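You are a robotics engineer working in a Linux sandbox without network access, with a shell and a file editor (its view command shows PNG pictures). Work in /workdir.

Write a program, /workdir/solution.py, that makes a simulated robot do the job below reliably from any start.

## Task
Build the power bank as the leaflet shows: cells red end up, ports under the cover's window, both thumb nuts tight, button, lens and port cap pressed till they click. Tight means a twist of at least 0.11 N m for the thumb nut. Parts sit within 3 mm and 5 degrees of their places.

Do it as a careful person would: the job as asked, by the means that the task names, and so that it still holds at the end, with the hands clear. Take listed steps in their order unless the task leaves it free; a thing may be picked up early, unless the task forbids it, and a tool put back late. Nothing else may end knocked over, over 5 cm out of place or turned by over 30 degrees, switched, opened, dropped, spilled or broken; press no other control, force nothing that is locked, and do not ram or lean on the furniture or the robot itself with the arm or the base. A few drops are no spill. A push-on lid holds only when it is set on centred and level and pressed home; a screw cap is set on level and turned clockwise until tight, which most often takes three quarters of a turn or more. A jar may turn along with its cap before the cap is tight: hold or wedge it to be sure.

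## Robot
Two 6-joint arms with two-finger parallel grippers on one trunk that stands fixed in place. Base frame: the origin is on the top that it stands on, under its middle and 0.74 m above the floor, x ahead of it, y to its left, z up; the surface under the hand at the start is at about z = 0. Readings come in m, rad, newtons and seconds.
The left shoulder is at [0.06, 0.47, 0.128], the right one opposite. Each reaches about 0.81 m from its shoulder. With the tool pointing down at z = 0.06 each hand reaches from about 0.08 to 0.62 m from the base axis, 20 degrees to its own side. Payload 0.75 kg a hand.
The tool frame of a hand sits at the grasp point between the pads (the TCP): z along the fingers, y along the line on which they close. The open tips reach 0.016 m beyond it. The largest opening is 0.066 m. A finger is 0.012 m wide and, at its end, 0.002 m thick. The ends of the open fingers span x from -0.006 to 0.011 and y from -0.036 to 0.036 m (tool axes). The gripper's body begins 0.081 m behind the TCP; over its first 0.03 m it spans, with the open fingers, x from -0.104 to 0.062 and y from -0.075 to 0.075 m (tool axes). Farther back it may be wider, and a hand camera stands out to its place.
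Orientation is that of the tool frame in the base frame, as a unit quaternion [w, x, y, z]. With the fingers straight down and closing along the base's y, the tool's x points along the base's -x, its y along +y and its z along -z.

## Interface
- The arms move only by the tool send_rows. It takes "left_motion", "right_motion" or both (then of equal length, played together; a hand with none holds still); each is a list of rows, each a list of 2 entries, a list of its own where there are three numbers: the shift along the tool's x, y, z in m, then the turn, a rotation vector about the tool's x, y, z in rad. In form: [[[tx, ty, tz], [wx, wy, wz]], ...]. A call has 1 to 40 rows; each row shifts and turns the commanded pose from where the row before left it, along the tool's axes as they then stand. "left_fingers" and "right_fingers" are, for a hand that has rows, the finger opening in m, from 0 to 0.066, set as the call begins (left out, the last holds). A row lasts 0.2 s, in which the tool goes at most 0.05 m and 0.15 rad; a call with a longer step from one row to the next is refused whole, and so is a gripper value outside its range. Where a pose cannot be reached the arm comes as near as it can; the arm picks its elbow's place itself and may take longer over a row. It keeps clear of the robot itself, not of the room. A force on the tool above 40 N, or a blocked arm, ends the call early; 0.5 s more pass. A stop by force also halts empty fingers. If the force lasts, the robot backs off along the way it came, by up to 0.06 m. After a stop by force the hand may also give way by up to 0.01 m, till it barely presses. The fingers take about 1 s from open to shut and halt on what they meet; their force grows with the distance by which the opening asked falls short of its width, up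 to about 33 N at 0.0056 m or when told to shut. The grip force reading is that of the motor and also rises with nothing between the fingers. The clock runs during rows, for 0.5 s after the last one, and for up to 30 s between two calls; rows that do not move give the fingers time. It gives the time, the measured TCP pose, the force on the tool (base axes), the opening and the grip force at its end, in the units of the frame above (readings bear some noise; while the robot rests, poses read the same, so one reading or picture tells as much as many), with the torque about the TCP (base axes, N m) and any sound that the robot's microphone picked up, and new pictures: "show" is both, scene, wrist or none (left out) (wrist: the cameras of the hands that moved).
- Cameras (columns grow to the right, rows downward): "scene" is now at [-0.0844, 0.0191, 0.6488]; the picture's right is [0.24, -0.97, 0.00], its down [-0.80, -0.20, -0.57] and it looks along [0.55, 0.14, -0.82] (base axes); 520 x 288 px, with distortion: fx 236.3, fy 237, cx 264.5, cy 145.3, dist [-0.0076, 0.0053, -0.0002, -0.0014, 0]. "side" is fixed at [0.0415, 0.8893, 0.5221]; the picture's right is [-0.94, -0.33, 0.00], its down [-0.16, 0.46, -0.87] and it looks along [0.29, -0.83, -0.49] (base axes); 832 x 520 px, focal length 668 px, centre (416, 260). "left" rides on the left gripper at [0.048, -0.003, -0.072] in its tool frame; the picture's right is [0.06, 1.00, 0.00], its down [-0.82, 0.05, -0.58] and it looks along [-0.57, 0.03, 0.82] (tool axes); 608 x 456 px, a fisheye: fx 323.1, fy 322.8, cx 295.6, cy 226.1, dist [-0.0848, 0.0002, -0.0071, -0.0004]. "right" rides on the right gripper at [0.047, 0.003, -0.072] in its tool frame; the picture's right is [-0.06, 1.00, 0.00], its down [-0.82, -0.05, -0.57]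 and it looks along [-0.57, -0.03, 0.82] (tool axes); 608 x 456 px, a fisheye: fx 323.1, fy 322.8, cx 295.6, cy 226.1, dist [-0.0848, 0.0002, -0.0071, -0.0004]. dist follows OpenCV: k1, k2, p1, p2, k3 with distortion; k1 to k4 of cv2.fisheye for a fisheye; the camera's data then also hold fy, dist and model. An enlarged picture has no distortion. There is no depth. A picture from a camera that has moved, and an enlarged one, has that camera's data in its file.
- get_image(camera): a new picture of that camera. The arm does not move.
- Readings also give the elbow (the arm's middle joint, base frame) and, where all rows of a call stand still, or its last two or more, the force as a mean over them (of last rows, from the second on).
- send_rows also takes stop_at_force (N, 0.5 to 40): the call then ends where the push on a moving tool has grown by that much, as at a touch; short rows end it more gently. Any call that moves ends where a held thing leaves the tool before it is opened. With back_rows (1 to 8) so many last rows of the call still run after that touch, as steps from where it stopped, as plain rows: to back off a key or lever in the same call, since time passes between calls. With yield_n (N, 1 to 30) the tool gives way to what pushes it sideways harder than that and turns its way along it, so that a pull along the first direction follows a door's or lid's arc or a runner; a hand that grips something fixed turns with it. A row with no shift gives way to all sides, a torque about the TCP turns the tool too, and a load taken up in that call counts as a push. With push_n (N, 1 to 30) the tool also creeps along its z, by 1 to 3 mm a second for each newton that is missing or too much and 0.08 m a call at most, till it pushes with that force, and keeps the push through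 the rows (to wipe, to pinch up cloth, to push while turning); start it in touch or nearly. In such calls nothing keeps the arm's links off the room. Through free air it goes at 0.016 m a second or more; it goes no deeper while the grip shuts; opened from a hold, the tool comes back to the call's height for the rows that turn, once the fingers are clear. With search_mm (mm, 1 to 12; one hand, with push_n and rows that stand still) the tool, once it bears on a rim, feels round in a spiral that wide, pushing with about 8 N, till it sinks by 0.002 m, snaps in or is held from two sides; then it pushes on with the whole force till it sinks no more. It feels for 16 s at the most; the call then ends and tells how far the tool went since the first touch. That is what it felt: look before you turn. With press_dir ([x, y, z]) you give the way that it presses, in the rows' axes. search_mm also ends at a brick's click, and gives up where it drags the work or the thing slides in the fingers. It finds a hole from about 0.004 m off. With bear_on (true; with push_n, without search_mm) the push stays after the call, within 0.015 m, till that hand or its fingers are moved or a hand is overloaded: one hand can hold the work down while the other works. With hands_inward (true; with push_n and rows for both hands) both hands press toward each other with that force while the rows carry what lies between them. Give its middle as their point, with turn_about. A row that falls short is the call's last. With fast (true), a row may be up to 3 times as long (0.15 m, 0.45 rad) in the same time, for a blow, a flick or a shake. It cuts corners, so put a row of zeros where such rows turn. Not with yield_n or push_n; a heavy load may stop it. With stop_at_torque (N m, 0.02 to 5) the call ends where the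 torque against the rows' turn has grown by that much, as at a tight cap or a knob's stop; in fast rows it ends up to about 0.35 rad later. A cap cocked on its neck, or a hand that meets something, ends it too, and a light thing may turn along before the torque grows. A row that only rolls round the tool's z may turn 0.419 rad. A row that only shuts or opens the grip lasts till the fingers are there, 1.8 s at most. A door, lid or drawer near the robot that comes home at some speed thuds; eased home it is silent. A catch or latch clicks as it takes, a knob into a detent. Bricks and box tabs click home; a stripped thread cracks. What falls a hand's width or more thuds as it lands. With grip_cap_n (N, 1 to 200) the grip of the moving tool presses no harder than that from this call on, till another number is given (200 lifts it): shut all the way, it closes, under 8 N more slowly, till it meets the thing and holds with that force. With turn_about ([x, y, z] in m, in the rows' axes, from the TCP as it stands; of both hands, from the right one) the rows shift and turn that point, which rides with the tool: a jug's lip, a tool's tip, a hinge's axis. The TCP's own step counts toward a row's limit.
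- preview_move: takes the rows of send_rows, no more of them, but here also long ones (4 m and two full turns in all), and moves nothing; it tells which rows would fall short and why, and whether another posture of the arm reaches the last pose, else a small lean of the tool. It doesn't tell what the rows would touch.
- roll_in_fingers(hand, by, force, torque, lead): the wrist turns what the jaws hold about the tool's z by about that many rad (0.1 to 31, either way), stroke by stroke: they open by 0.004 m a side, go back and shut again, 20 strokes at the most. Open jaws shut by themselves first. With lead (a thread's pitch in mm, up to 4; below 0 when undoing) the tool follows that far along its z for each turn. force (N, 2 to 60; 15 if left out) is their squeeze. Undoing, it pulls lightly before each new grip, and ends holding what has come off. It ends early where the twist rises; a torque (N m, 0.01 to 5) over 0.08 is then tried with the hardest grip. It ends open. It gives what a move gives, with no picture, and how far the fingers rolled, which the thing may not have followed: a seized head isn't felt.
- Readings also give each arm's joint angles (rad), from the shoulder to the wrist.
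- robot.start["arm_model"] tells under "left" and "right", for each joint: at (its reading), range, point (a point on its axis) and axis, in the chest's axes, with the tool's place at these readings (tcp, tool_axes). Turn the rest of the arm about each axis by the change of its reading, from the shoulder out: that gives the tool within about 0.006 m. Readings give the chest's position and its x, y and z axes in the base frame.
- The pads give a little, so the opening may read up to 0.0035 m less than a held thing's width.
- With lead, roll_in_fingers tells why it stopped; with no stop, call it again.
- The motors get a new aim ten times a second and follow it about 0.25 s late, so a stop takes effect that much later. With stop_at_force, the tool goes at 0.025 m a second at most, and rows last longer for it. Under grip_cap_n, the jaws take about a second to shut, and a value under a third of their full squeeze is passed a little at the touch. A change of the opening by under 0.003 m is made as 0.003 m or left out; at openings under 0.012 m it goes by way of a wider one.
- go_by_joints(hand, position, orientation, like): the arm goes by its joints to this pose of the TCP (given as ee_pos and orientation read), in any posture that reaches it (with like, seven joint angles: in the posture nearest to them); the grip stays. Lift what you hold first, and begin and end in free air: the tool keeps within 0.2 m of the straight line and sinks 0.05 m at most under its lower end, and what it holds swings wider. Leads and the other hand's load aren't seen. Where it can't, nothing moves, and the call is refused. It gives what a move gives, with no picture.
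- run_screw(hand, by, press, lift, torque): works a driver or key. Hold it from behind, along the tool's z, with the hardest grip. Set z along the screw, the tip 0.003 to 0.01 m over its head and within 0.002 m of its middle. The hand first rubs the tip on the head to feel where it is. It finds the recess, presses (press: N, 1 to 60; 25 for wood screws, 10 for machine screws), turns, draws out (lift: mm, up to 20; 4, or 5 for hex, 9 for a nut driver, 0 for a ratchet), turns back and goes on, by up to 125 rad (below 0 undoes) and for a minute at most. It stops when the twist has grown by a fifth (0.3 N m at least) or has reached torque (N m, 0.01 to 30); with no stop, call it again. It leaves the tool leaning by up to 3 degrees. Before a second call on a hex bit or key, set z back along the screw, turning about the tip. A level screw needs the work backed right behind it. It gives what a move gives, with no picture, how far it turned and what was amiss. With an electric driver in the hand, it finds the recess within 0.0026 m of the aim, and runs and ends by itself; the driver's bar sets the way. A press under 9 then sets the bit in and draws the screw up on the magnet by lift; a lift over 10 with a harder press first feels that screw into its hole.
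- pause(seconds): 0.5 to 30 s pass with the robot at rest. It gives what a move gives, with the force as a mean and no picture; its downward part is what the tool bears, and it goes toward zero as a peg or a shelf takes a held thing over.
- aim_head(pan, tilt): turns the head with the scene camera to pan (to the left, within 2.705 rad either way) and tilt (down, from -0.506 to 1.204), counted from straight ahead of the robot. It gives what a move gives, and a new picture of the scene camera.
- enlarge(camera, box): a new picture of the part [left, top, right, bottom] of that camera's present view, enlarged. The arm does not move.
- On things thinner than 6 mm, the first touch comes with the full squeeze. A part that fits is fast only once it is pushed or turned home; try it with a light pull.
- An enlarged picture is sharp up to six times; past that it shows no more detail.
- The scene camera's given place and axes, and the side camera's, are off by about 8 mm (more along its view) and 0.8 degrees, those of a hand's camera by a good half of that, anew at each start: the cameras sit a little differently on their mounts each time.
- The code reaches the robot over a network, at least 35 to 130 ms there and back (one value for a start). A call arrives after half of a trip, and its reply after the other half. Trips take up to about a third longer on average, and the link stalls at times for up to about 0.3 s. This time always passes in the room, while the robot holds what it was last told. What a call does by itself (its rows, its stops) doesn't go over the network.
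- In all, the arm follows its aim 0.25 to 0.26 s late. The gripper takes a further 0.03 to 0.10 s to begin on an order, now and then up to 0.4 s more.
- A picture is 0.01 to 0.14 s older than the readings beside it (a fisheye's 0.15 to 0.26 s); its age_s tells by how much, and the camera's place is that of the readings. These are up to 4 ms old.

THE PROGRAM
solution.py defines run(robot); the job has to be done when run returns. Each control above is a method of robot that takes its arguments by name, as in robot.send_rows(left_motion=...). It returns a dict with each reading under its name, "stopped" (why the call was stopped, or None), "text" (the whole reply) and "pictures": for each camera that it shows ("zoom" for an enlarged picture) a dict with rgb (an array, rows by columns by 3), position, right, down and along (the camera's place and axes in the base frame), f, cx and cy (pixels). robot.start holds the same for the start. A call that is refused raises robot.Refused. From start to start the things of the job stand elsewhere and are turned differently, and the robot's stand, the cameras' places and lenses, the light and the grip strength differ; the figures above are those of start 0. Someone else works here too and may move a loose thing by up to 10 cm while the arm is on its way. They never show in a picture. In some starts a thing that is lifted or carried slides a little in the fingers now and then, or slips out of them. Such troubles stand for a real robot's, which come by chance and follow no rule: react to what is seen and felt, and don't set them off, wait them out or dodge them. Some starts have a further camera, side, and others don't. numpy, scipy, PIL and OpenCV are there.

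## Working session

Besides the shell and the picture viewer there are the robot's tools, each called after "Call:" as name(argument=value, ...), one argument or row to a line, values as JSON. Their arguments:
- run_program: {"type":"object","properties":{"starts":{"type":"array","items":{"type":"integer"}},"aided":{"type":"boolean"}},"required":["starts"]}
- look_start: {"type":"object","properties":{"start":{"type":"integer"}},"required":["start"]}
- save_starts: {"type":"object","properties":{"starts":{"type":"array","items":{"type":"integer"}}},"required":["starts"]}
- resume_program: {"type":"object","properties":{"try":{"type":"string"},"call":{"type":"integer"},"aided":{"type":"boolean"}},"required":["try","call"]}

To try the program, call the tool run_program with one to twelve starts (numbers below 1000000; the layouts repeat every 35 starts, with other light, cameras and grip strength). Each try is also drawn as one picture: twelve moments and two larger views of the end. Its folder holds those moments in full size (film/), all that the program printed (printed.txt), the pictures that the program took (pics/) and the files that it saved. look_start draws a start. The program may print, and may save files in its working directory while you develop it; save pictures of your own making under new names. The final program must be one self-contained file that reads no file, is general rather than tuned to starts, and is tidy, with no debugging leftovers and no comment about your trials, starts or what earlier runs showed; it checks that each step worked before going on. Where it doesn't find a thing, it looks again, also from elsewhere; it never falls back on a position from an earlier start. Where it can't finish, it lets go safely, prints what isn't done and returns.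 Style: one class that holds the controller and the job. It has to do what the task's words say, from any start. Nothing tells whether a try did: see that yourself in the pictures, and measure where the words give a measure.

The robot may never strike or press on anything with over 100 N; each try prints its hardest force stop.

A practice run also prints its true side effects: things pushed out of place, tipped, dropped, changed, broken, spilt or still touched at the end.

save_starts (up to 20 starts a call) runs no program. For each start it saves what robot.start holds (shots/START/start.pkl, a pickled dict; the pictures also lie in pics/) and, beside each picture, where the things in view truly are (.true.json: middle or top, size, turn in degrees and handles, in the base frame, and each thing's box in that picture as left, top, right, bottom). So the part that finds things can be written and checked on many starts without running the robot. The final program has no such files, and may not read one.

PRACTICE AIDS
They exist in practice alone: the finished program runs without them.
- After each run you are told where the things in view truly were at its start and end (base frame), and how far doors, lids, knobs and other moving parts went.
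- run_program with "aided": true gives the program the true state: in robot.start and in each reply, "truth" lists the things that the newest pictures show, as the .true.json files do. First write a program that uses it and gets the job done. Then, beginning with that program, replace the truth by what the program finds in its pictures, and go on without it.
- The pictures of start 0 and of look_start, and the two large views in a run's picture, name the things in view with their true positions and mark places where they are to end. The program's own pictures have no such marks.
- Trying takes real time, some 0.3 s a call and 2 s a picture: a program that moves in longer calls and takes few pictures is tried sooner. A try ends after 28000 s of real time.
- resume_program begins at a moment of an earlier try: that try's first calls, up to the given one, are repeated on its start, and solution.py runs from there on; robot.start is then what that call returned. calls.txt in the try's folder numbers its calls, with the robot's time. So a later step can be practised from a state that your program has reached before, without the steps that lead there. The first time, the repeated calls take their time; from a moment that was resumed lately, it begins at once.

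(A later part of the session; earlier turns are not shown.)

View /workdir/tmp/a.jpg

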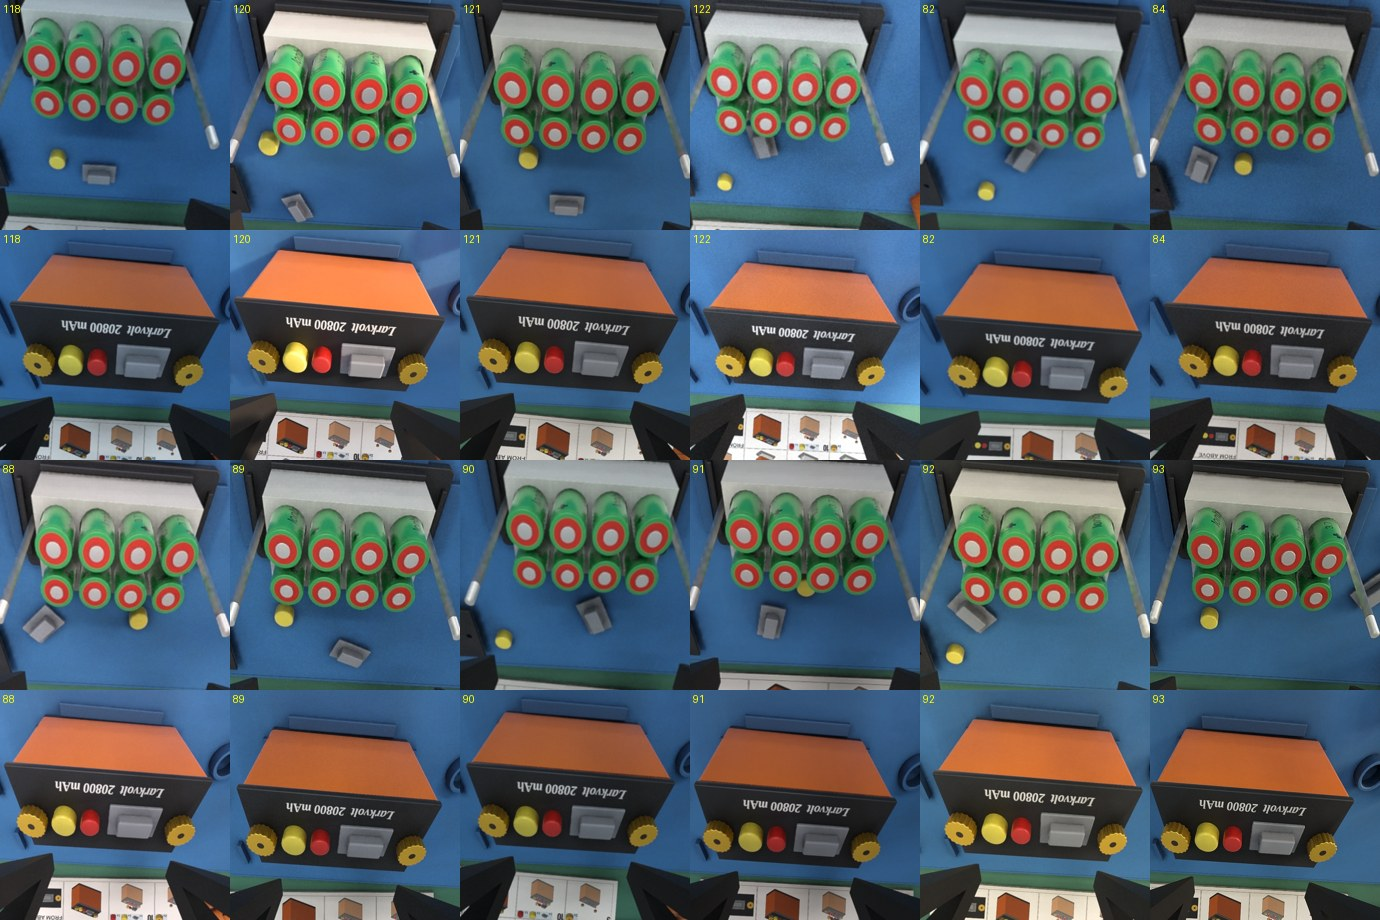

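Call:
run_program(
  starts=[7024,7025,7026,7027,7028,7029,123457,500001,876543,31415,271828,999999],
)

```text
start 7024: the program ran to its end; ended at 1248 s after 919 calls; force stops 0; side effects: none; picture: runs/055_start7024/film.png
truly, at the start (base frame, m): cell cage middle [0.438, 0.358, 0.028], turned 69.0 degrees; cell middle [0.218, 0.534, 0.041], turned 138.0 degrees; cell middle [0.248, 0.49, 0.041], turned -90.0 degrees; cell middle [0.248, 0.44, 0.041], turned -90.0 degrees; cell middle [0.248, 0.39, 0.041], turned -90.0 degrees; cell middle [0.3, 0.54, 0.041], turned -90.0 degrees; cell middle [0.3, 0.49, 0.041], turned -90.0 degrees; cell middle [0.3, 0.44, 0.041], turned -90.0 degrees; cell middle [0.33, 0.395, 0.041], turned 142.0 degrees; contact plate middle [0.251, 0.11, 0.022], turned -90.0 degrees; spacer middle [0.325, 0.032, 0.014], turned 36.0 degrees; spacer middle [0.32, -0.023, 0.014], turned -133.0 degrees; charger board middle [0.331, 0.11, 0.026], turned -90.0 degrees; orange case middle [0.413, 0.505, 0.054], turned -90.0 degrees; top cover middle [0.418, 0.11, 0.026], turned -90.0 degrees; thumb nut middle [0.272, -0.049, 0.008], turned 15.0 degrees
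truly, at the end (base frame, m): cell cage middle [0.316, 0.269, 0.036], turned 91.0 degrees; cell middle [0.304, 0.3, 0.048], turned -32.0 degrees; cell middle [0.304, 0.278, 0.048], turned -131.0 degrees; cell middle [0.327, 0.237, 0.048], turned 164.0 degrees; cell middle [0.325, 0.301, 0.048], turned -116.0 degrees; cell middle [0.326, 0.28, 0.048], turned 170.0 degrees; cell middle [0.306, 0.237, 0.048], turned -128.0 degrees; cell middle [0.326, 0.259, 0.048], turned -167.0 degrees; cell middle [0.305, 0.258, 0.048], turned 101.0 degrees; contact plate middle [0.315, 0.269, 0.083], turned -88.0 degrees; spacer middle [0.314, 0.321, 0.091], turned 38.0 degrees; spacer middle [0.317, 0.217, 0.091], turned -149.0 degrees; charger board middle [0.315, 0.269, 0.103], turned -89.0 degrees; orange case middle [0.315, 0.269, 0.062], turned 92.0 degrees; top cover middle [0.409, 0.106, 0.038], turned -89.0 degrees; thumb nut middle [0.272, -0.052, 0.009], turned 11.0 degrees
cover: the fingers did not close on it
cover: it is not to be seen
cover: it is not to be seen
cover: it is not to be seen
cover: it is not to be seen
Stopped: cover: it is not to be seen. Not fitted: cover, thumb nut, thumb nut, button, lens, port cap

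start 7025: the program ran to its end; ended at 1328 s after 948 calls; force stops 0; side effects: none; picture: runs/055_start7025/film.png
truly, at the start (base frame, m): cell cage middle [0.457, 0.296, 0.028], turned 69.0 degrees; cell middle [0.238, 0.467, 0.041], turned -166.0 degrees; cell middle [0.248, 0.39, 0.041], turned -90.0 degrees; cell middle [0.248, 0.34, 0.041], turned -90.0 degrees; cell middle [0.248, 0.29, 0.041], turned -90.0 degrees; cell middle [0.3, 0.44, 0.041], turned -90.0 degrees; cell middle [0.3, 0.39, 0.041], turned -90.0 degrees; cell middle [0.3, 0.34, 0.041], turned -90.0 degrees; cell middle [0.331, 0.28, 0.041], turned 69.0 degrees; contact plate middle [0.251, 0.01, 0.022], turned -90.0 degrees; spacer middle [0.28, -0.118, 0.014], turned 4.0 degrees; spacer middle [0.227, -0.109, 0.014], turned 138.0 degrees; charger board middle [0.331, 0.01, 0.026], turned -90.0 degrees; orange case middle [0.388, 0.39, 0.054], turned 179.0 degrees; top cover middle [0.418, 0.01, 0.026], turned -90.0 degrees; thumb nut middle [0.227, -0.072, 0.015], turned -154.0 degrees
truly, at the end (base frame, m): cell cage middle [0.308, 0.17, 0.036], turned 91.0 degrees; cell middle [0.319, 0.16, 0.048], turned 102.0 degrees; cell middle [0.319, 0.139, 0.048], turned -178.0 degrees; cell middle [0.318, 0.202, 0.048], turned -116.0 degrees; cell middle [0.318, 0.181, 0.048], turned -121.0 degrees; cell middle [0.298, 0.138, 0.048], turned -123.0 degrees; cell middle [0.298, 0.16, 0.048], turned -123.0 degrees; cell middle [0.296, 0.201, 0.048], turned -17.0 degrees; cell middle [0.297, 0.18, 0.048], turned 175.0 degrees; contact plate middle [0.308, 0.17, 0.083], turned -89.0 degrees; spacer middle [0.307, 0.222, 0.091], turned 169.0 degrees; spacer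 middle [0.309, 0.118, 0.091], turned 141.0 degrees; charger board middle [0.308, 0.17, 0.103], turned -89.0 degrees; orange case middle [0.307, 0.17, 0.062], turned 91.0 degrees; top cover middle [0.372, 0.177, 0.022], turned -94.0 degrees; thumb nut middle [0.227, -0.072, 0.015], turned -154.0 degrees
cover: it slipped out of the fingers
cover: there is no room for the fingers
cover: there is no room for the fingers
cover: there is no room for the fingers
cover: there is no room for the fingers
Stopped: cover: there is no room for the fingers. Not fitted: cover, thumb nut, thumb nut, button, lens, port cap

start 7026: the program ran to its end; ended at 1764 s after 1124 calls; force stops 0; side effects: none; picture: runs/055_start7026/film.png
truly, at the start (base frame, m): cell cage middle [0.418, 0.27, 0.028], turned -90.0 degrees; cell middle [0.227, 0.518, 0.009], turned 179.0 degrees; cell middle [0.248, 0.39, 0.041], turned -90.0 degrees; cell middle [0.248, 0.34, 0.041], turned -90.0 degrees; cell middle [0.248, 0.29, 0.041], turned -90.0 degrees; cell middle [0.34, 0.468, 0.041], turned -56.0 degrees; cell middle [0.3, 0.39, 0.041], turned -90.0 degrees; cell middle [0.3, 0.34, 0.041], turned -90.0 degrees; cell middle [0.334, 0.268, 0.041], turned 66.0 degrees; contact plate middle [0.251, 0.01, 0.022], turned -90.0 degrees; spacer middle [0.243, -0.092, 0.014], turned -90.0 degrees; spacer middle [0.3, -0.075, 0.014], turned -39.0 degrees; charger board middle [0.331, 0.01, 0.026], turned -90.0 degrees; orange case middle [0.413, 0.405, 0.054], turned -90.0 degrees; top cover middle [0.418, 0.01, 0.026], turned -90.0 degrees; thumb nut middle [0.244, -0.127, 0.015], turned 57.0 degrees
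truly, at the end (base frame, m): cell cage middle [0.309, 0.17, 0.036], turned -91.0 degrees; cell middle [0.298, 0.201, 0.048], turned -53.0 degrees; cell middle [0.319, 0.201, 0.048], turned -121.0 degrees; cell middle [0.297, 0.138, 0.048], turned -86.0 degrees; cell middle [0.319, 0.18, 0.048], turned -147.0 degrees; cell middle [0.319, 0.159, 0.048], turned -148.0 degrees; cell middle [0.319, 0.138, 0.048], turned 168.0 degrees; cell middle [0.298, 0.159, 0.048], turned -116.0 degrees; cell middle [0.298, 0.18, 0.048], turned 104.0 degrees; contact plate middle [0.309, 0.17, 0.083], turned -91.0 degrees; spacer middle [0.307, 0.118, 0.091], turned -92.0 degrees; spacer middle [0.309, 0.222, 0.091], turned 112.0 degrees; charger board middle [0.309, 0.17, 0.103], turned -91.0 degrees; orange case middle [0.308, 0.17, 0.062], turned -91.0 degrees; top cover middle [0.308, 0.17, 0.113], turned -91.0 degrees; thumb nut middle [0.307, 0.118, 0.119], turned -34.0 degrees
The power bank is built.

start 7027: the program ran to its end; ended at 1558 s after 940 calls; force stops 0; side effects: none; picture: runs/055_start7027/film.png
truly, at the start (base frame, m): cell cage middle [0.439, 0.255, 0.028], turned -125.0 degrees; cell middle [0.237, 0.47, 0.041], turned -93.0 degrees; cell middle [0.248, 0.39, 0.041], turned -90.0 degrees; cell middle [0.248, 0.34, 0.041], turned -90.0 degrees; cell middle [0.248, 0.29, 0.041], turned -90.0 degrees; cell middle [0.3, 0.44, 0.041], turned -90.0 degrees; cell middle [0.3, 0.39, 0.041], turned -90.0 degrees; cell middle [0.3, 0.34, 0.041], turned -90.0 degrees; cell middle [0.3, 0.261, 0.041], turned -60.0 degrees; contact plate middle [0.251, 0.01, 0.022], turned -90.0 degrees; spacer middle [0.297, -0.138, 0.014],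 turned -17.0 degrees; spacer middle [0.213, -0.075, 0.014], turned -179.0 degrees; charger board middle [0.331, 0.01, 0.026], turned -90.0 degrees; orange case middle [0.396, 0.395, 0.054], turned 15.0 degrees; top cover middle [0.418, 0.01, 0.026], turned -90.0 degrees; thumb nut middle [0.337, -0.105, 0.015], turned 61.0 degrees
truly, at the end (base frame, m): cell cage middle [0.308, 0.169, 0.036], turned -91.0 degrees; cell middle [0.298, 0.201, 0.048], turned -42.0 degrees; cell middle [0.318, 0.158, 0.048], turned -167.0 degrees; cell middle [0.319, 0.179, 0.048], turned -148.0 degrees; cell middle [0.318, 0.137, 0.048], turned -164.0 degrees; cell middle [0.319, 0.2, 0.048], turned -141.0 degrees; cell middle [0.297, 0.137, 0.048], turned -109.0 degrees; cell middle [0.297, 0.159, 0.048], turned -101.0 degrees; cell middle [0.297, 0.179, 0.048], turned 47.0 degrees; contact plate middle [0.308, 0.169, 0.083], turned -91.0 degrees; spacer middle [0.307, 0.117, 0.091], turned -23.0 degrees; spacer middle [0.309, 0.221, 0.091], turned -5.0 degrees; charger board middle [0.308, 0.169, 0.103], turned -91.0 degrees; orange case middle [0.308, 0.169, 0.062], turned -91.0 degrees; top cover middle [0.309, 0.169, 0.113], turned -91.0 degrees; thumb nut middle [0.307, 0.117, 0.119], turned -43.0 degrees
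The power bank is built.

start 7028: the program ran to its end; ended at 667 s after 475 calls; force stops 0; side effects: none; picture: runs/055_start7028/film.png
truly, at the start (base frame, m): cell cage middle [0.446, 0.289, 0.028], turned -151.0 degrees; cell middle [0.272, 0.52, 0.009], turned 0.0 degrees; cell middle [0.248, 0.39, 0.041], turned -90.0 degrees; cell middle [0.248, 0.34, 0.041], turned -90.0 degrees; cell middle [0.248, 0.29, 0.041], turned -90.0 degrees; cell middle [0.3, 0.44, 0.041], turned -90.0 degrees; cell middle [0.321, 0.395, 0.041], turned -140.0 degrees; cell middle [0.3, 0.34, 0.041], turned -90.0 degrees; cell middle [0.339, 0.277, 0.041], turned -34.0 degrees; contact plate middle [0.251, 0.01, 0.022], turned -90.0 degrees; spacer middle [0.254, -0.105, 0.014], turned 82.0 degrees; spacer middle [0.262, -0.132, 0.014], turned 56.0 degrees; charger board middle [0.331, 0.01, 0.026], turned -90.0 degrees; orange case middle [0.413, 0.405, 0.054], turned -90.0 degrees; top cover middle [0.418, 0.01, 0.026], turned -90.0 degrees; thumb nut middle [0.319, -0.079, 0.015], turned 73.0 degrees
truly, at the end (base frame, m): cell cage middle [0.443, 0.216, 0.031], turned -119.0 degrees; cell middle [0.272, 0.52, 0.009], turned 0.0 degrees; cell middle [0.248, 0.39, 0.041], turned -90.0 degrees; cell middle [0.248, 0.34, 0.041], turned -90.0 degrees; cell middle [0.248, 0.29, 0.041], turned -90.0 degrees; cell middle [0.3, 0.44, 0.041], turned -90.0 degrees; cell middle [0.321, 0.395, 0.041], turned -140.0 degrees; cell middle [0.3, 0.34, 0.041], turned -90.0 degrees; cell middle [0.339, 0.277, 0.041], turned -34.0 degrees; contact plate middle [0.251, 0.01, 0.022], turned -90.0 degrees; spacer middle [0.254, -0.105, 0.014], turned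 82.0 degrees; spacer middle [0.262, -0.132, 0.014], turned 56.0 degrees; charger board middle [0.331, 0.01, 0.026], turned -90.0 degrees; orange case middle [0.413, 0.405, 0.054], turned -90.0 degrees; top cover middle [0.418, 0.01, 0.026], turned -90.0 degrees; thumb nut middle [0.319, -0.079, 0.015], turned 73.0 degrees
cage: it slipped out of the fingers
cage: it is not to be seen
cage: it is not to be seen
cage: it is not to be seen
cage: it is not to be seen
Stopped: cage: it is not to be seen. Not fitted: cage, cell, cell, cell, cell, cell, cell, cell, cell, plate, spacer, spacer, board, case, cover, thumb nut, thumb nut, button, lens, port cap

start 7029: the program ran to its end; ended at 1312 s after 935 calls; force stops 0; side effects: none; picture: runs/055_start7029/film.png
truly, at the start (base frame, m): cell cage middle [0.448, 0.276, 0.028], turned 137.0 degrees; cell middle [0.237, 0.459, 0.041], turned 169.0 degrees; cell middle [0.248, 0.39, 0.041], turned -90.0 degrees; cell middle [0.248, 0.34, 0.041], turned -90.0 degrees; cell middle [0.248, 0.29, 0.041], turned -90.0 degrees; cell middle [0.3, 0.44, 0.041], turned -90.0 degrees; cell middle [0.3, 0.39, 0.041], turned -90.0 degrees; cell middle [0.3, 0.34, 0.041], turned -90.0 degrees; cell middle [0.336, 0.297, 0.041], turned 28.0 degrees; contact plate middle [0.251, 0.01, 0.022], turned -90.0 degrees; spacer middle [0.208, -0.15, 0.006], turned -158.0 degrees; spacer middle [0.199, -0.08, 0.006], turned 17.0 degrees; charger board middle [0.331, 0.01, 0.026], turned -90.0 degrees; orange case middle [0.413, 0.405, 0.054], turned -90.0 degrees; top cover middle [0.418, 0.01, 0.026], turned -90.0 degrees; thumb nut middle [0.288, -0.113, 0.015], turned 73.0 degrees
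truly, at the end (base frame, m): cell cage middle [0.307, 0.171, 0.036], turned -90.0 degrees; cell middle [0.296, 0.181, 0.049], turned -130.0 degrees; cell middle [0.318, 0.181, 0.049], turned -150.0 degrees; cell middle [0.508, 0.226, 0.009], turned -2.0 degrees; cell middle [0.318, 0.139, 0.049], turned -172.0 degrees; cell middle [0.297, 0.139, 0.049], turned -107.0 degrees; cell middle [0.318, 0.16, 0.049], turned -165.0 degrees; cell middle [0.297, 0.16, 0.049], turned -100.0 degrees; cell middle [0.318, 0.203, 0.049], turned 2.0 degrees; contact plate middle [0.251, 0.01, 0.022], turned -90.0 degrees; spacer middle [0.208, -0.15, 0.006], turned -158.0 degrees; spacer middle [0.199, -0.08, 0.006], turned 17.0 degrees; charger board middle [0.331, 0.01, 0.026], turned -90.0 degrees; orange case middle [0.413, 0.405, 0.054], turned -90.0 degrees; top cover middle [0.418, 0.01, 0.026], turned -90.0 degrees; thumb nut middle [0.288, -0.113, 0.015], turned 73.0 degrees
cell: it slipped out of the fingers
cell: it slipped out of the fingers
cell: there is no room for the fingers
cell: there is no room for the fingers
cell: there is no room for the fingers
cell: there is no room for the fingers
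Stopped: cell: there is no room for the fingers. Not fitted: cell, plate, spacer, spacer, board, case, cover, thumb nut, thumb nut, button, lens, port cap

start 123457: the program ran to its end; ended at 1842 s after 1173 calls; force stops 0; side effects: none; picture: runs/055_start123457/film.png
truly, at the start (base frame, m): cell cage middle [0.418, 0.22, 0.028], turned -90.0 degrees; cell middle [0.222, 0.4, 0.041], turned -124.0 degrees; cell middle [0.248, 0.34, 0.041], turned -90.0 degrees; cell middle [0.248, 0.29, 0.041], turned -90.0 degrees; cell middle [0.248, 0.24, 0.041], turned -90.0 degrees; cell middle [0.3, 0.39, 0.041], turned -90.0 degrees; cell middle [0.3, 0.34, 0.041], turned -90.0 degrees; cell middle [0.3, 0.29, 0.041], turned -90.0 degrees; cell middle [0.3, 0.24, 0.041], turned -90.0 degrees; contact plate middle [0.251, -0.04, 0.022], turned -90.0 degrees; spacer middle [0.208, -0.201, 0.006], turned 111.0 degrees; spacer middle [0.201, -0.134, 0.006], turned 88.0 degrees; charger board middle [0.331, -0.04, 0.026], turned -90.0 degrees; orange case middle [0.413, 0.355, 0.054], turned -90.0 degrees; top cover middle [0.418, -0.04, 0.026], turned -90.0 degrees; thumb nut middle [0.334, -0.202, 0.009], turned 179.0 degrees
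truly, at the end (base frame, m): cell cage middle [0.308, 0.119, 0.036], turned -91.0 degrees; cell middle [0.298, 0.13, 0.048], turned -44.0 degrees; cell middle [0.319, 0.151, 0.048], turned -116.0 degrees; cell middle [0.297, 0.088, 0.048], turned -79.0 degrees; cell middle [0.298, 0.151, 0.048], turned 27.0 degrees; cell middle [0.319, 0.087, 0.048], turned 169.0 degrees; cell middle [0.297, 0.109, 0.048], turned -102.0 degrees; cell middle [0.319, 0.13, 0.048], turned -147.0 degrees; cell middle [0.319, 0.108, 0.048], turned -136.0 degrees; contact plate middle [0.308, 0.12, 0.083], turned -91.0 degrees; spacer middle [0.308, 0.171, 0.091], turned -23.0 degrees; spacer middle [0.308, 0.067, 0.091], turned 3.0 degrees; charger board middle [0.308, 0.119, 0.103], turned -91.0 degrees; orange case middle [0.308, 0.119, 0.062], turned -91.0 degrees; top cover middle [0.309, 0.119, 0.113], turned -91.0 degrees; thumb nut middle [0.309, 0.171, 0.119], turned 27.0 degrees
thumb nut: there is no room for the fingers
thumb nut: there is no room for the fingers
thumb nut: there is no room for the fingers
thumb nut: there is no room for the fingers
thumb nut: there is no room for the fingers
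Stopped: thumb nut: there is no room for the fingers. Not fitted: thumb nut, button, lens, port cap

start 500001: the program ran to its end; ended at 1687 s after 1057 calls; force stops 1, the hardest at 40 N; side effects: none; picture: runs/055_start500001/film.png
truly, at the start (base frame, m): cell cage middle [0.418, 0.27, 0.028], turned -90.0 degrees; cell middle [0.227, 0.518, 0.009], turned 179.0 degrees; cell middle [0.248, 0.39, 0.041], turned -90.0 degrees; cell middle [0.248, 0.34, 0.041], turned -90.0 degrees; cell middle [0.248, 0.29, 0.041], turned -90.0 degrees; cell middle [0.34, 0.468, 0.041], turned -56.0 degrees; cell middle [0.3, 0.39, 0.041], turned -90.0 degrees; cell middle [0.3, 0.34, 0.041], turned -90.0 degrees; cell middle [0.334, 0.268, 0.041], turned 66.0 degrees; contact plate middle [0.251, 0.01, 0.022], turned -90.0 degrees; spacer middle [0.243, -0.092, 0.014], turned -90.0 degrees; spacer middle [0.3, -0.075, 0.014], turned -39.0 degrees; charger board middle [0.331, 0.01, 0.026], turned -90.0 degrees; orange case middle [0.413, 0.405, 0.054], turned -90.0 degrees; top cover middle [0.418, 0.01, 0.026], turned -90.0 degrees; thumb nut middle [0.244, -0.127, 0.015], turned 57.0 degrees
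truly, at the end (base frame, m): cell cage middle [0.308, 0.17, 0.036], turned -91.0 degrees; cell middle [0.298, 0.202, 0.048], turned -63.0 degrees; cell middle [0.318, 0.159, 0.048], turned -155.0 degrees; cell middle [0.297, 0.138, 0.048], turned -87.0 degrees; cell middle [0.319, 0.18, 0.048], turned -135.0 degrees; cell middle [0.319, 0.201, 0.048], turned -118.0 degrees; cell middle [0.297, 0.159, 0.048], turned -115.0 degrees; cell middle [0.318, 0.138, 0.048], turned -177.0 degrees; cell middle [0.297, 0.18, 0.048], turned 103.0 degrees; contact plate middle [0.308, 0.17, 0.083], turned -91.0 degrees; spacer middle [0.309, 0.222, 0.091], turned 89.0 degrees; spacer middle [0.307, 0.118, 0.091], turned -41.0 degrees; charger board middle [0.307, 0.17, 0.103], turned -91.0 degrees; orange case middle [0.308, 0.17, 0.062], turned -91.0 degrees; top cover middle [0.308, 0.17, 0.113], turned -91.0 degrees; thumb nut middle [0.307, 0.118, 0.119], turned -4.0 degrees
thumb nut: it is no longer where it was seen
The power bank is built.

start 876543: the program ran to its end; ended at 1826 s after 1092 calls; force stops 0; side effects: none; picture: runs/055_start876543/film.png
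truly, at the start (base frame, m): cell cage middle [0.418, 0.32, 0.028], turned -90.0 degrees; cell middle [0.248, 0.49, 0.041], turned -90.0 degrees; cell middle [0.248, 0.44, 0.041], turned -90.0 degrees; cell middle [0.248, 0.39, 0.041], turned -90.0 degrees; cell middle [0.248, 0.34, 0.041], turned -90.0 degrees; cell middle [0.3, 0.49, 0.041], turned -90.0 degrees; cell middle [0.3, 0.44, 0.041], turned -90.0 degrees; cell middle [0.3, 0.39, 0.041], turned -90.0 degrees; cell middle [0.297, 0.304, 0.041], turned 79.0 degrees; contact plate middle [0.251, 0.06, 0.022], turned -90.0 degrees; spacer middle [0.337, -0.098, 0.006], turned -16.0 degrees; spacer middle [0.329, -0.053, 0.014], turned -91.0 degrees; charger board middle [0.331, 0.06, 0.026], turned -90.0 degrees; orange case middle [0.413, 0.455, 0.054], turned -90.0 degrees; top cover middle [0.418, 0.06, 0.026], turned -90.0 degrees; thumb nut middle [0.264, -0.077, 0.015], turned 41.0 degrees
truly, at the end (base frame, m): cell cage middle [0.308, 0.22, 0.036], turned -91.0 degrees; cell middle [0.297, 0.21, 0.048], turned -126.0 degrees; cell middle [0.318, 0.21, 0.048], turned -161.0 degrees; cell middle [0.32, 0.252, 0.048], turned 32.0 degrees; cell middle [0.297, 0.188, 0.048], turned -125.0 degrees; cell middle [0.318, 0.231, 0.048], turned -169.0 degrees; cell middle [0.298, 0.231, 0.048], turned -108.0 degrees; cell middle [0.298, 0.252, 0.048], turned -178.0 degrees; contact plate middle [0.308, 0.22, 0.083], turned -91.0 degrees; spacer middle [0.307, 0.169, 0.091], turned -83.0 degrees; spacer middle [0.309, 0.272, 0.091], turned 105.0 degrees; charger board middle [0.307, 0.22, 0.103], turned -91.0 degrees; orange case middle [0.308, 0.221, 0.062], turned -91.0 degrees; top cover middle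 [0.308, 0.22, 0.113], turned -91.0 degrees; thumb nut middle [0.309, 0.272, 0.119], turned 30.0 degrees; thumb nut middle [0.307, 0.168, 0.119], turned -65.0 degrees
port cap: it is no longer where it was seen
The power bank is built.

start 31415: the program ran to its end; ended at 1570 s after 1001 calls; force stops 0; side effects: none; picture: runs/055_start31415/film.png
truly, at the start (base frame, m): cell cage middle [0.418, 0.27, 0.028], turned -90.0 degrees; cell middle [0.262, 0.518, 0.009], turned -2.0 degrees; cell middle [0.248, 0.39, 0.041], turned -90.0 degrees; cell middle [0.248, 0.34, 0.041], turned -90.0 degrees; cell middle [0.248, 0.29, 0.041], turned -90.0 degrees; cell middle [0.3, 0.44, 0.041], turned -90.0 degrees; cell middle [0.3, 0.39, 0.041], turned -90.0 degrees; cell middle [0.3, 0.34, 0.041], turned -90.0 degrees; cell middle [0.3, 0.29, 0.041], turned -90.0 degrees; contact plate middle [0.251, 0.01, 0.022], turned -90.0 degrees; spacer middle [0.261, -0.086, 0.014], turned 120.0 degrees; spacer middle [0.212, -0.075, 0.014], turned -171.0 degrees; charger board middle [0.331, 0.01, 0.026], turned -90.0 degrees; orange case middle [0.413, 0.405, 0.054], turned -90.0 degrees; top cover middle [0.418, 0.01, 0.026], turned -90.0 degrees; thumb nut middle [0.301, -0.112, 0.015], turned 9.0 degrees
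truly, at the end (base frame, m): cell cage middle [0.308, 0.169, 0.036], turned -91.0 degrees; cell middle [0.298, 0.201, 0.048], turned 129.0 degrees; cell middle [0.318, 0.18, 0.048], turned -155.0 degrees; cell middle [0.318, 0.201, 0.048], turned -119.0 degrees; cell middle [0.318, 0.159, 0.048], turned -129.0 degrees; cell middle [0.297, 0.159, 0.048], turned -124.0 degrees; cell middle [0.297, 0.138, 0.048], turned -101.0 degrees; cell middle [0.297, 0.18, 0.048], turned -94.0 degrees; cell middle [0.318, 0.138, 0.048], turned -175.0 degrees; contact plate middle [0.308, 0.17, 0.083], turned -91.0 degrees; spacer middle [0.308, 0.117, 0.091], turned 152.0 degrees; spacer middle [0.308, 0.221, 0.091], turned -11.0 degrees; charger board middle [0.307, 0.17, 0.103], turned -90.0 degrees; orange case middle [0.308, 0.17, 0.062], turned -91.0 degrees; top cover middle [0.308, 0.17, 0.113], turned -90.0 degrees; thumb nut middle [0.308, 0.221, 0.119], turned -59.0 degrees
The power bank is built.

start 271828: the program ran to its end; ended at 1754 s after 1101 calls; force stops 1, the hardest at 40 N; side effects: none; picture: runs/055_start271828/film.png
truly, at the start (base frame, m): cell cage middle [0.345, 0.335, 0.028], turned 90.0 degrees; cell middle [0.224, 0.405, 0.041], turned -30.0 degrees; cell middle [0.248, 0.34, 0.041], turned -90.0 degrees; cell middle [0.248, 0.29, 0.041], turned -90.0 degrees; cell middle [0.248, 0.24, 0.041], turned -90.0 degrees; cell middle [0.3, 0.39, 0.041], turned -90.0 degrees; cell middle [0.3, 0.34, 0.041], turned -90.0 degrees; cell middle [0.3, 0.29, 0.041], turned -90.0 degrees; cell middle [0.334, 0.234, 0.041], turned -126.0 degrees; contact plate middle [0.251, -0.04, 0.022], turned -90.0 degrees; spacer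 middle [0.257, -0.129, 0.014], turned 48.0 degrees; spacer middle [0.33, -0.179, 0.014], turned -65.0 degrees; charger board middle [0.331, -0.04, 0.026], turned -90.0 degrees; orange case middle [0.413, 0.355, 0.054], turned -90.0 degrees; top cover middle [0.418, -0.04, 0.026], turned -90.0 degrees; thumb nut middle [0.197, -0.082, 0.009], turned 90.0 degrees
truly, at the end (base frame, m): cell cage middle [0.308, 0.12, 0.036], turned -91.0 degrees; cell middle [0.318, 0.088, 0.048], turned -133.0 degrees; cell middle [0.319, 0.152, 0.048], turned -118.0 degrees; cell middle [0.297, 0.11, 0.048], turned -80.0 degrees; cell middle [0.318, 0.131, 0.048], turned -124.0 degrees; cell middle [0.296, 0.088, 0.048], turned -108.0 degrees; cell middle [0.318, 0.109, 0.048], turned -171.0 degrees; cell middle [0.297, 0.131, 0.048], turned -82.0 degrees; cell middle [0.298, 0.152, 0.048], turned -19.0 degrees; contact plate middle [0.308, 0.12, 0.083], turned -91.0 degrees; charger board middle [0.308, 0.12, 0.103], turned -91.0 degrees; orange case middle [0.308, 0.121, 0.062], turned -91.0 degrees; top cover middle [0.307, 0.12, 0.113], turned -91.0 degrees; thumb nut middle [0.307, 0.068, 0.119], turned -5.0 degrees; thumb nut middle [0.309, 0.172, 0.119], turned 23.0 degrees; button cap middle [0.307, 0.108, 0.119], turned -100.0 degrees
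The power bank is built.

start 999999: the program ran to its end; ended at 1653 s after 980 calls; force stops 0; side effects: none; picture: runs/055_start999999/film.png
truly, at the start (base frame, m): cell cage middle [0.437, 0.278, 0.028], turned -37.0 degrees; cell middle [0.248, 0.44, 0.041], turned -90.0 degrees; cell middle [0.248, 0.39, 0.041], turned -90.0 degrees; cell middle [0.248, 0.34, 0.041], turned -90.0 degrees; cell middle [0.248, 0.29, 0.041], turned -90.0 degrees; cell middle [0.279, 0.429, 0.041], turned 105.0 degrees; cell middle [0.3, 0.39, 0.041], turned -90.0 degrees; cell middle [0.3, 0.34, 0.041], turned -90.0 degrees; cell middle [0.339, 0.292, 0.041], turned 95.0 degrees; contact plate middle [0.251, 0.01, 0.022], turned -90.0 degrees; spacer middle [0.254, -0.117, 0.014], turned 166.0 degrees; spacer middle [0.293, -0.165, 0.006], turned 103.0 degrees; charger board middle [0.331, 0.01, 0.026], turned -90.0 degrees; orange case middle [0.413, 0.405, 0.054], turned -90.0 degrees; top cover middle [0.418, 0.01, 0.026], turned -90.0 degrees; thumb nut middle [0.213, -0.086, 0.015], turned -157.0 degrees
truly, at the end (base frame, m): cell cage middle [0.308, 0.169, 0.036], turned 89.0 degrees; cell middle [0.319, 0.201, 0.048], turned -141.0 degrees; cell middle [0.297, 0.137, 0.048], turned -77.0 degrees; cell middle [0.297, 0.158, 0.048], turned -104.0 degrees; cell middle [0.318, 0.137, 0.048], turned -170.0 degrees; cell middle [0.298, 0.18, 0.048], turned -176.0 degrees; cell middle [0.298, 0.201, 0.048], turned -10.0 degrees; cell middle [0.319, 0.179, 0.048], turned -159.0 degrees; cell middle [0.319, 0.158, 0.048], turned 33.0 degrees; contact plate middle [0.308, 0.169, 0.083], turned -91.0 degrees; spacer middle [0.309, 0.221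, 0.091], turned -25.0 degrees; spacer middle [0.307, 0.117, 0.091], turned 8.0 degrees; charger board middle [0.308, 0.169, 0.103], turned -91.0 degrees; orange case middle [0.308, 0.169, 0.062], turned -91.0 degrees; top cover middle [0.308, 0.169, 0.113], turned -91.0 degrees; thumb nut middle [0.309, 0.221, 0.119], turned 117.0 degrees
The power bank is built.
```

```bash
cd /workdir; ls; ls runs | tail -30; wc -l src/*.py
```

```text
dev
pics
runs
shots
solution.py
src
start0
tmp
053_start106
053_start77
053_start78
053_start79
053_start80
053_start81
054_start118
054_start120
054_start121
054_start122
054_start82
054_start84
054_start88
054_start89
054_start90
054_start91
054_start92
054_start93
055_start123457
055_start271828
055_start31415
055_start500001
055_start7024
055_start7025
055_start7026
055_start7027
055_start7028
055_start7029
055_start876543
055_start999999
  460 src/a_geom.py
  363 src/b_kit.py
  333 src/c_ctl.py
   76 src/d_find.py
  142 src/e_plan.py
  398 src/f_hand.py
 1772 total
```

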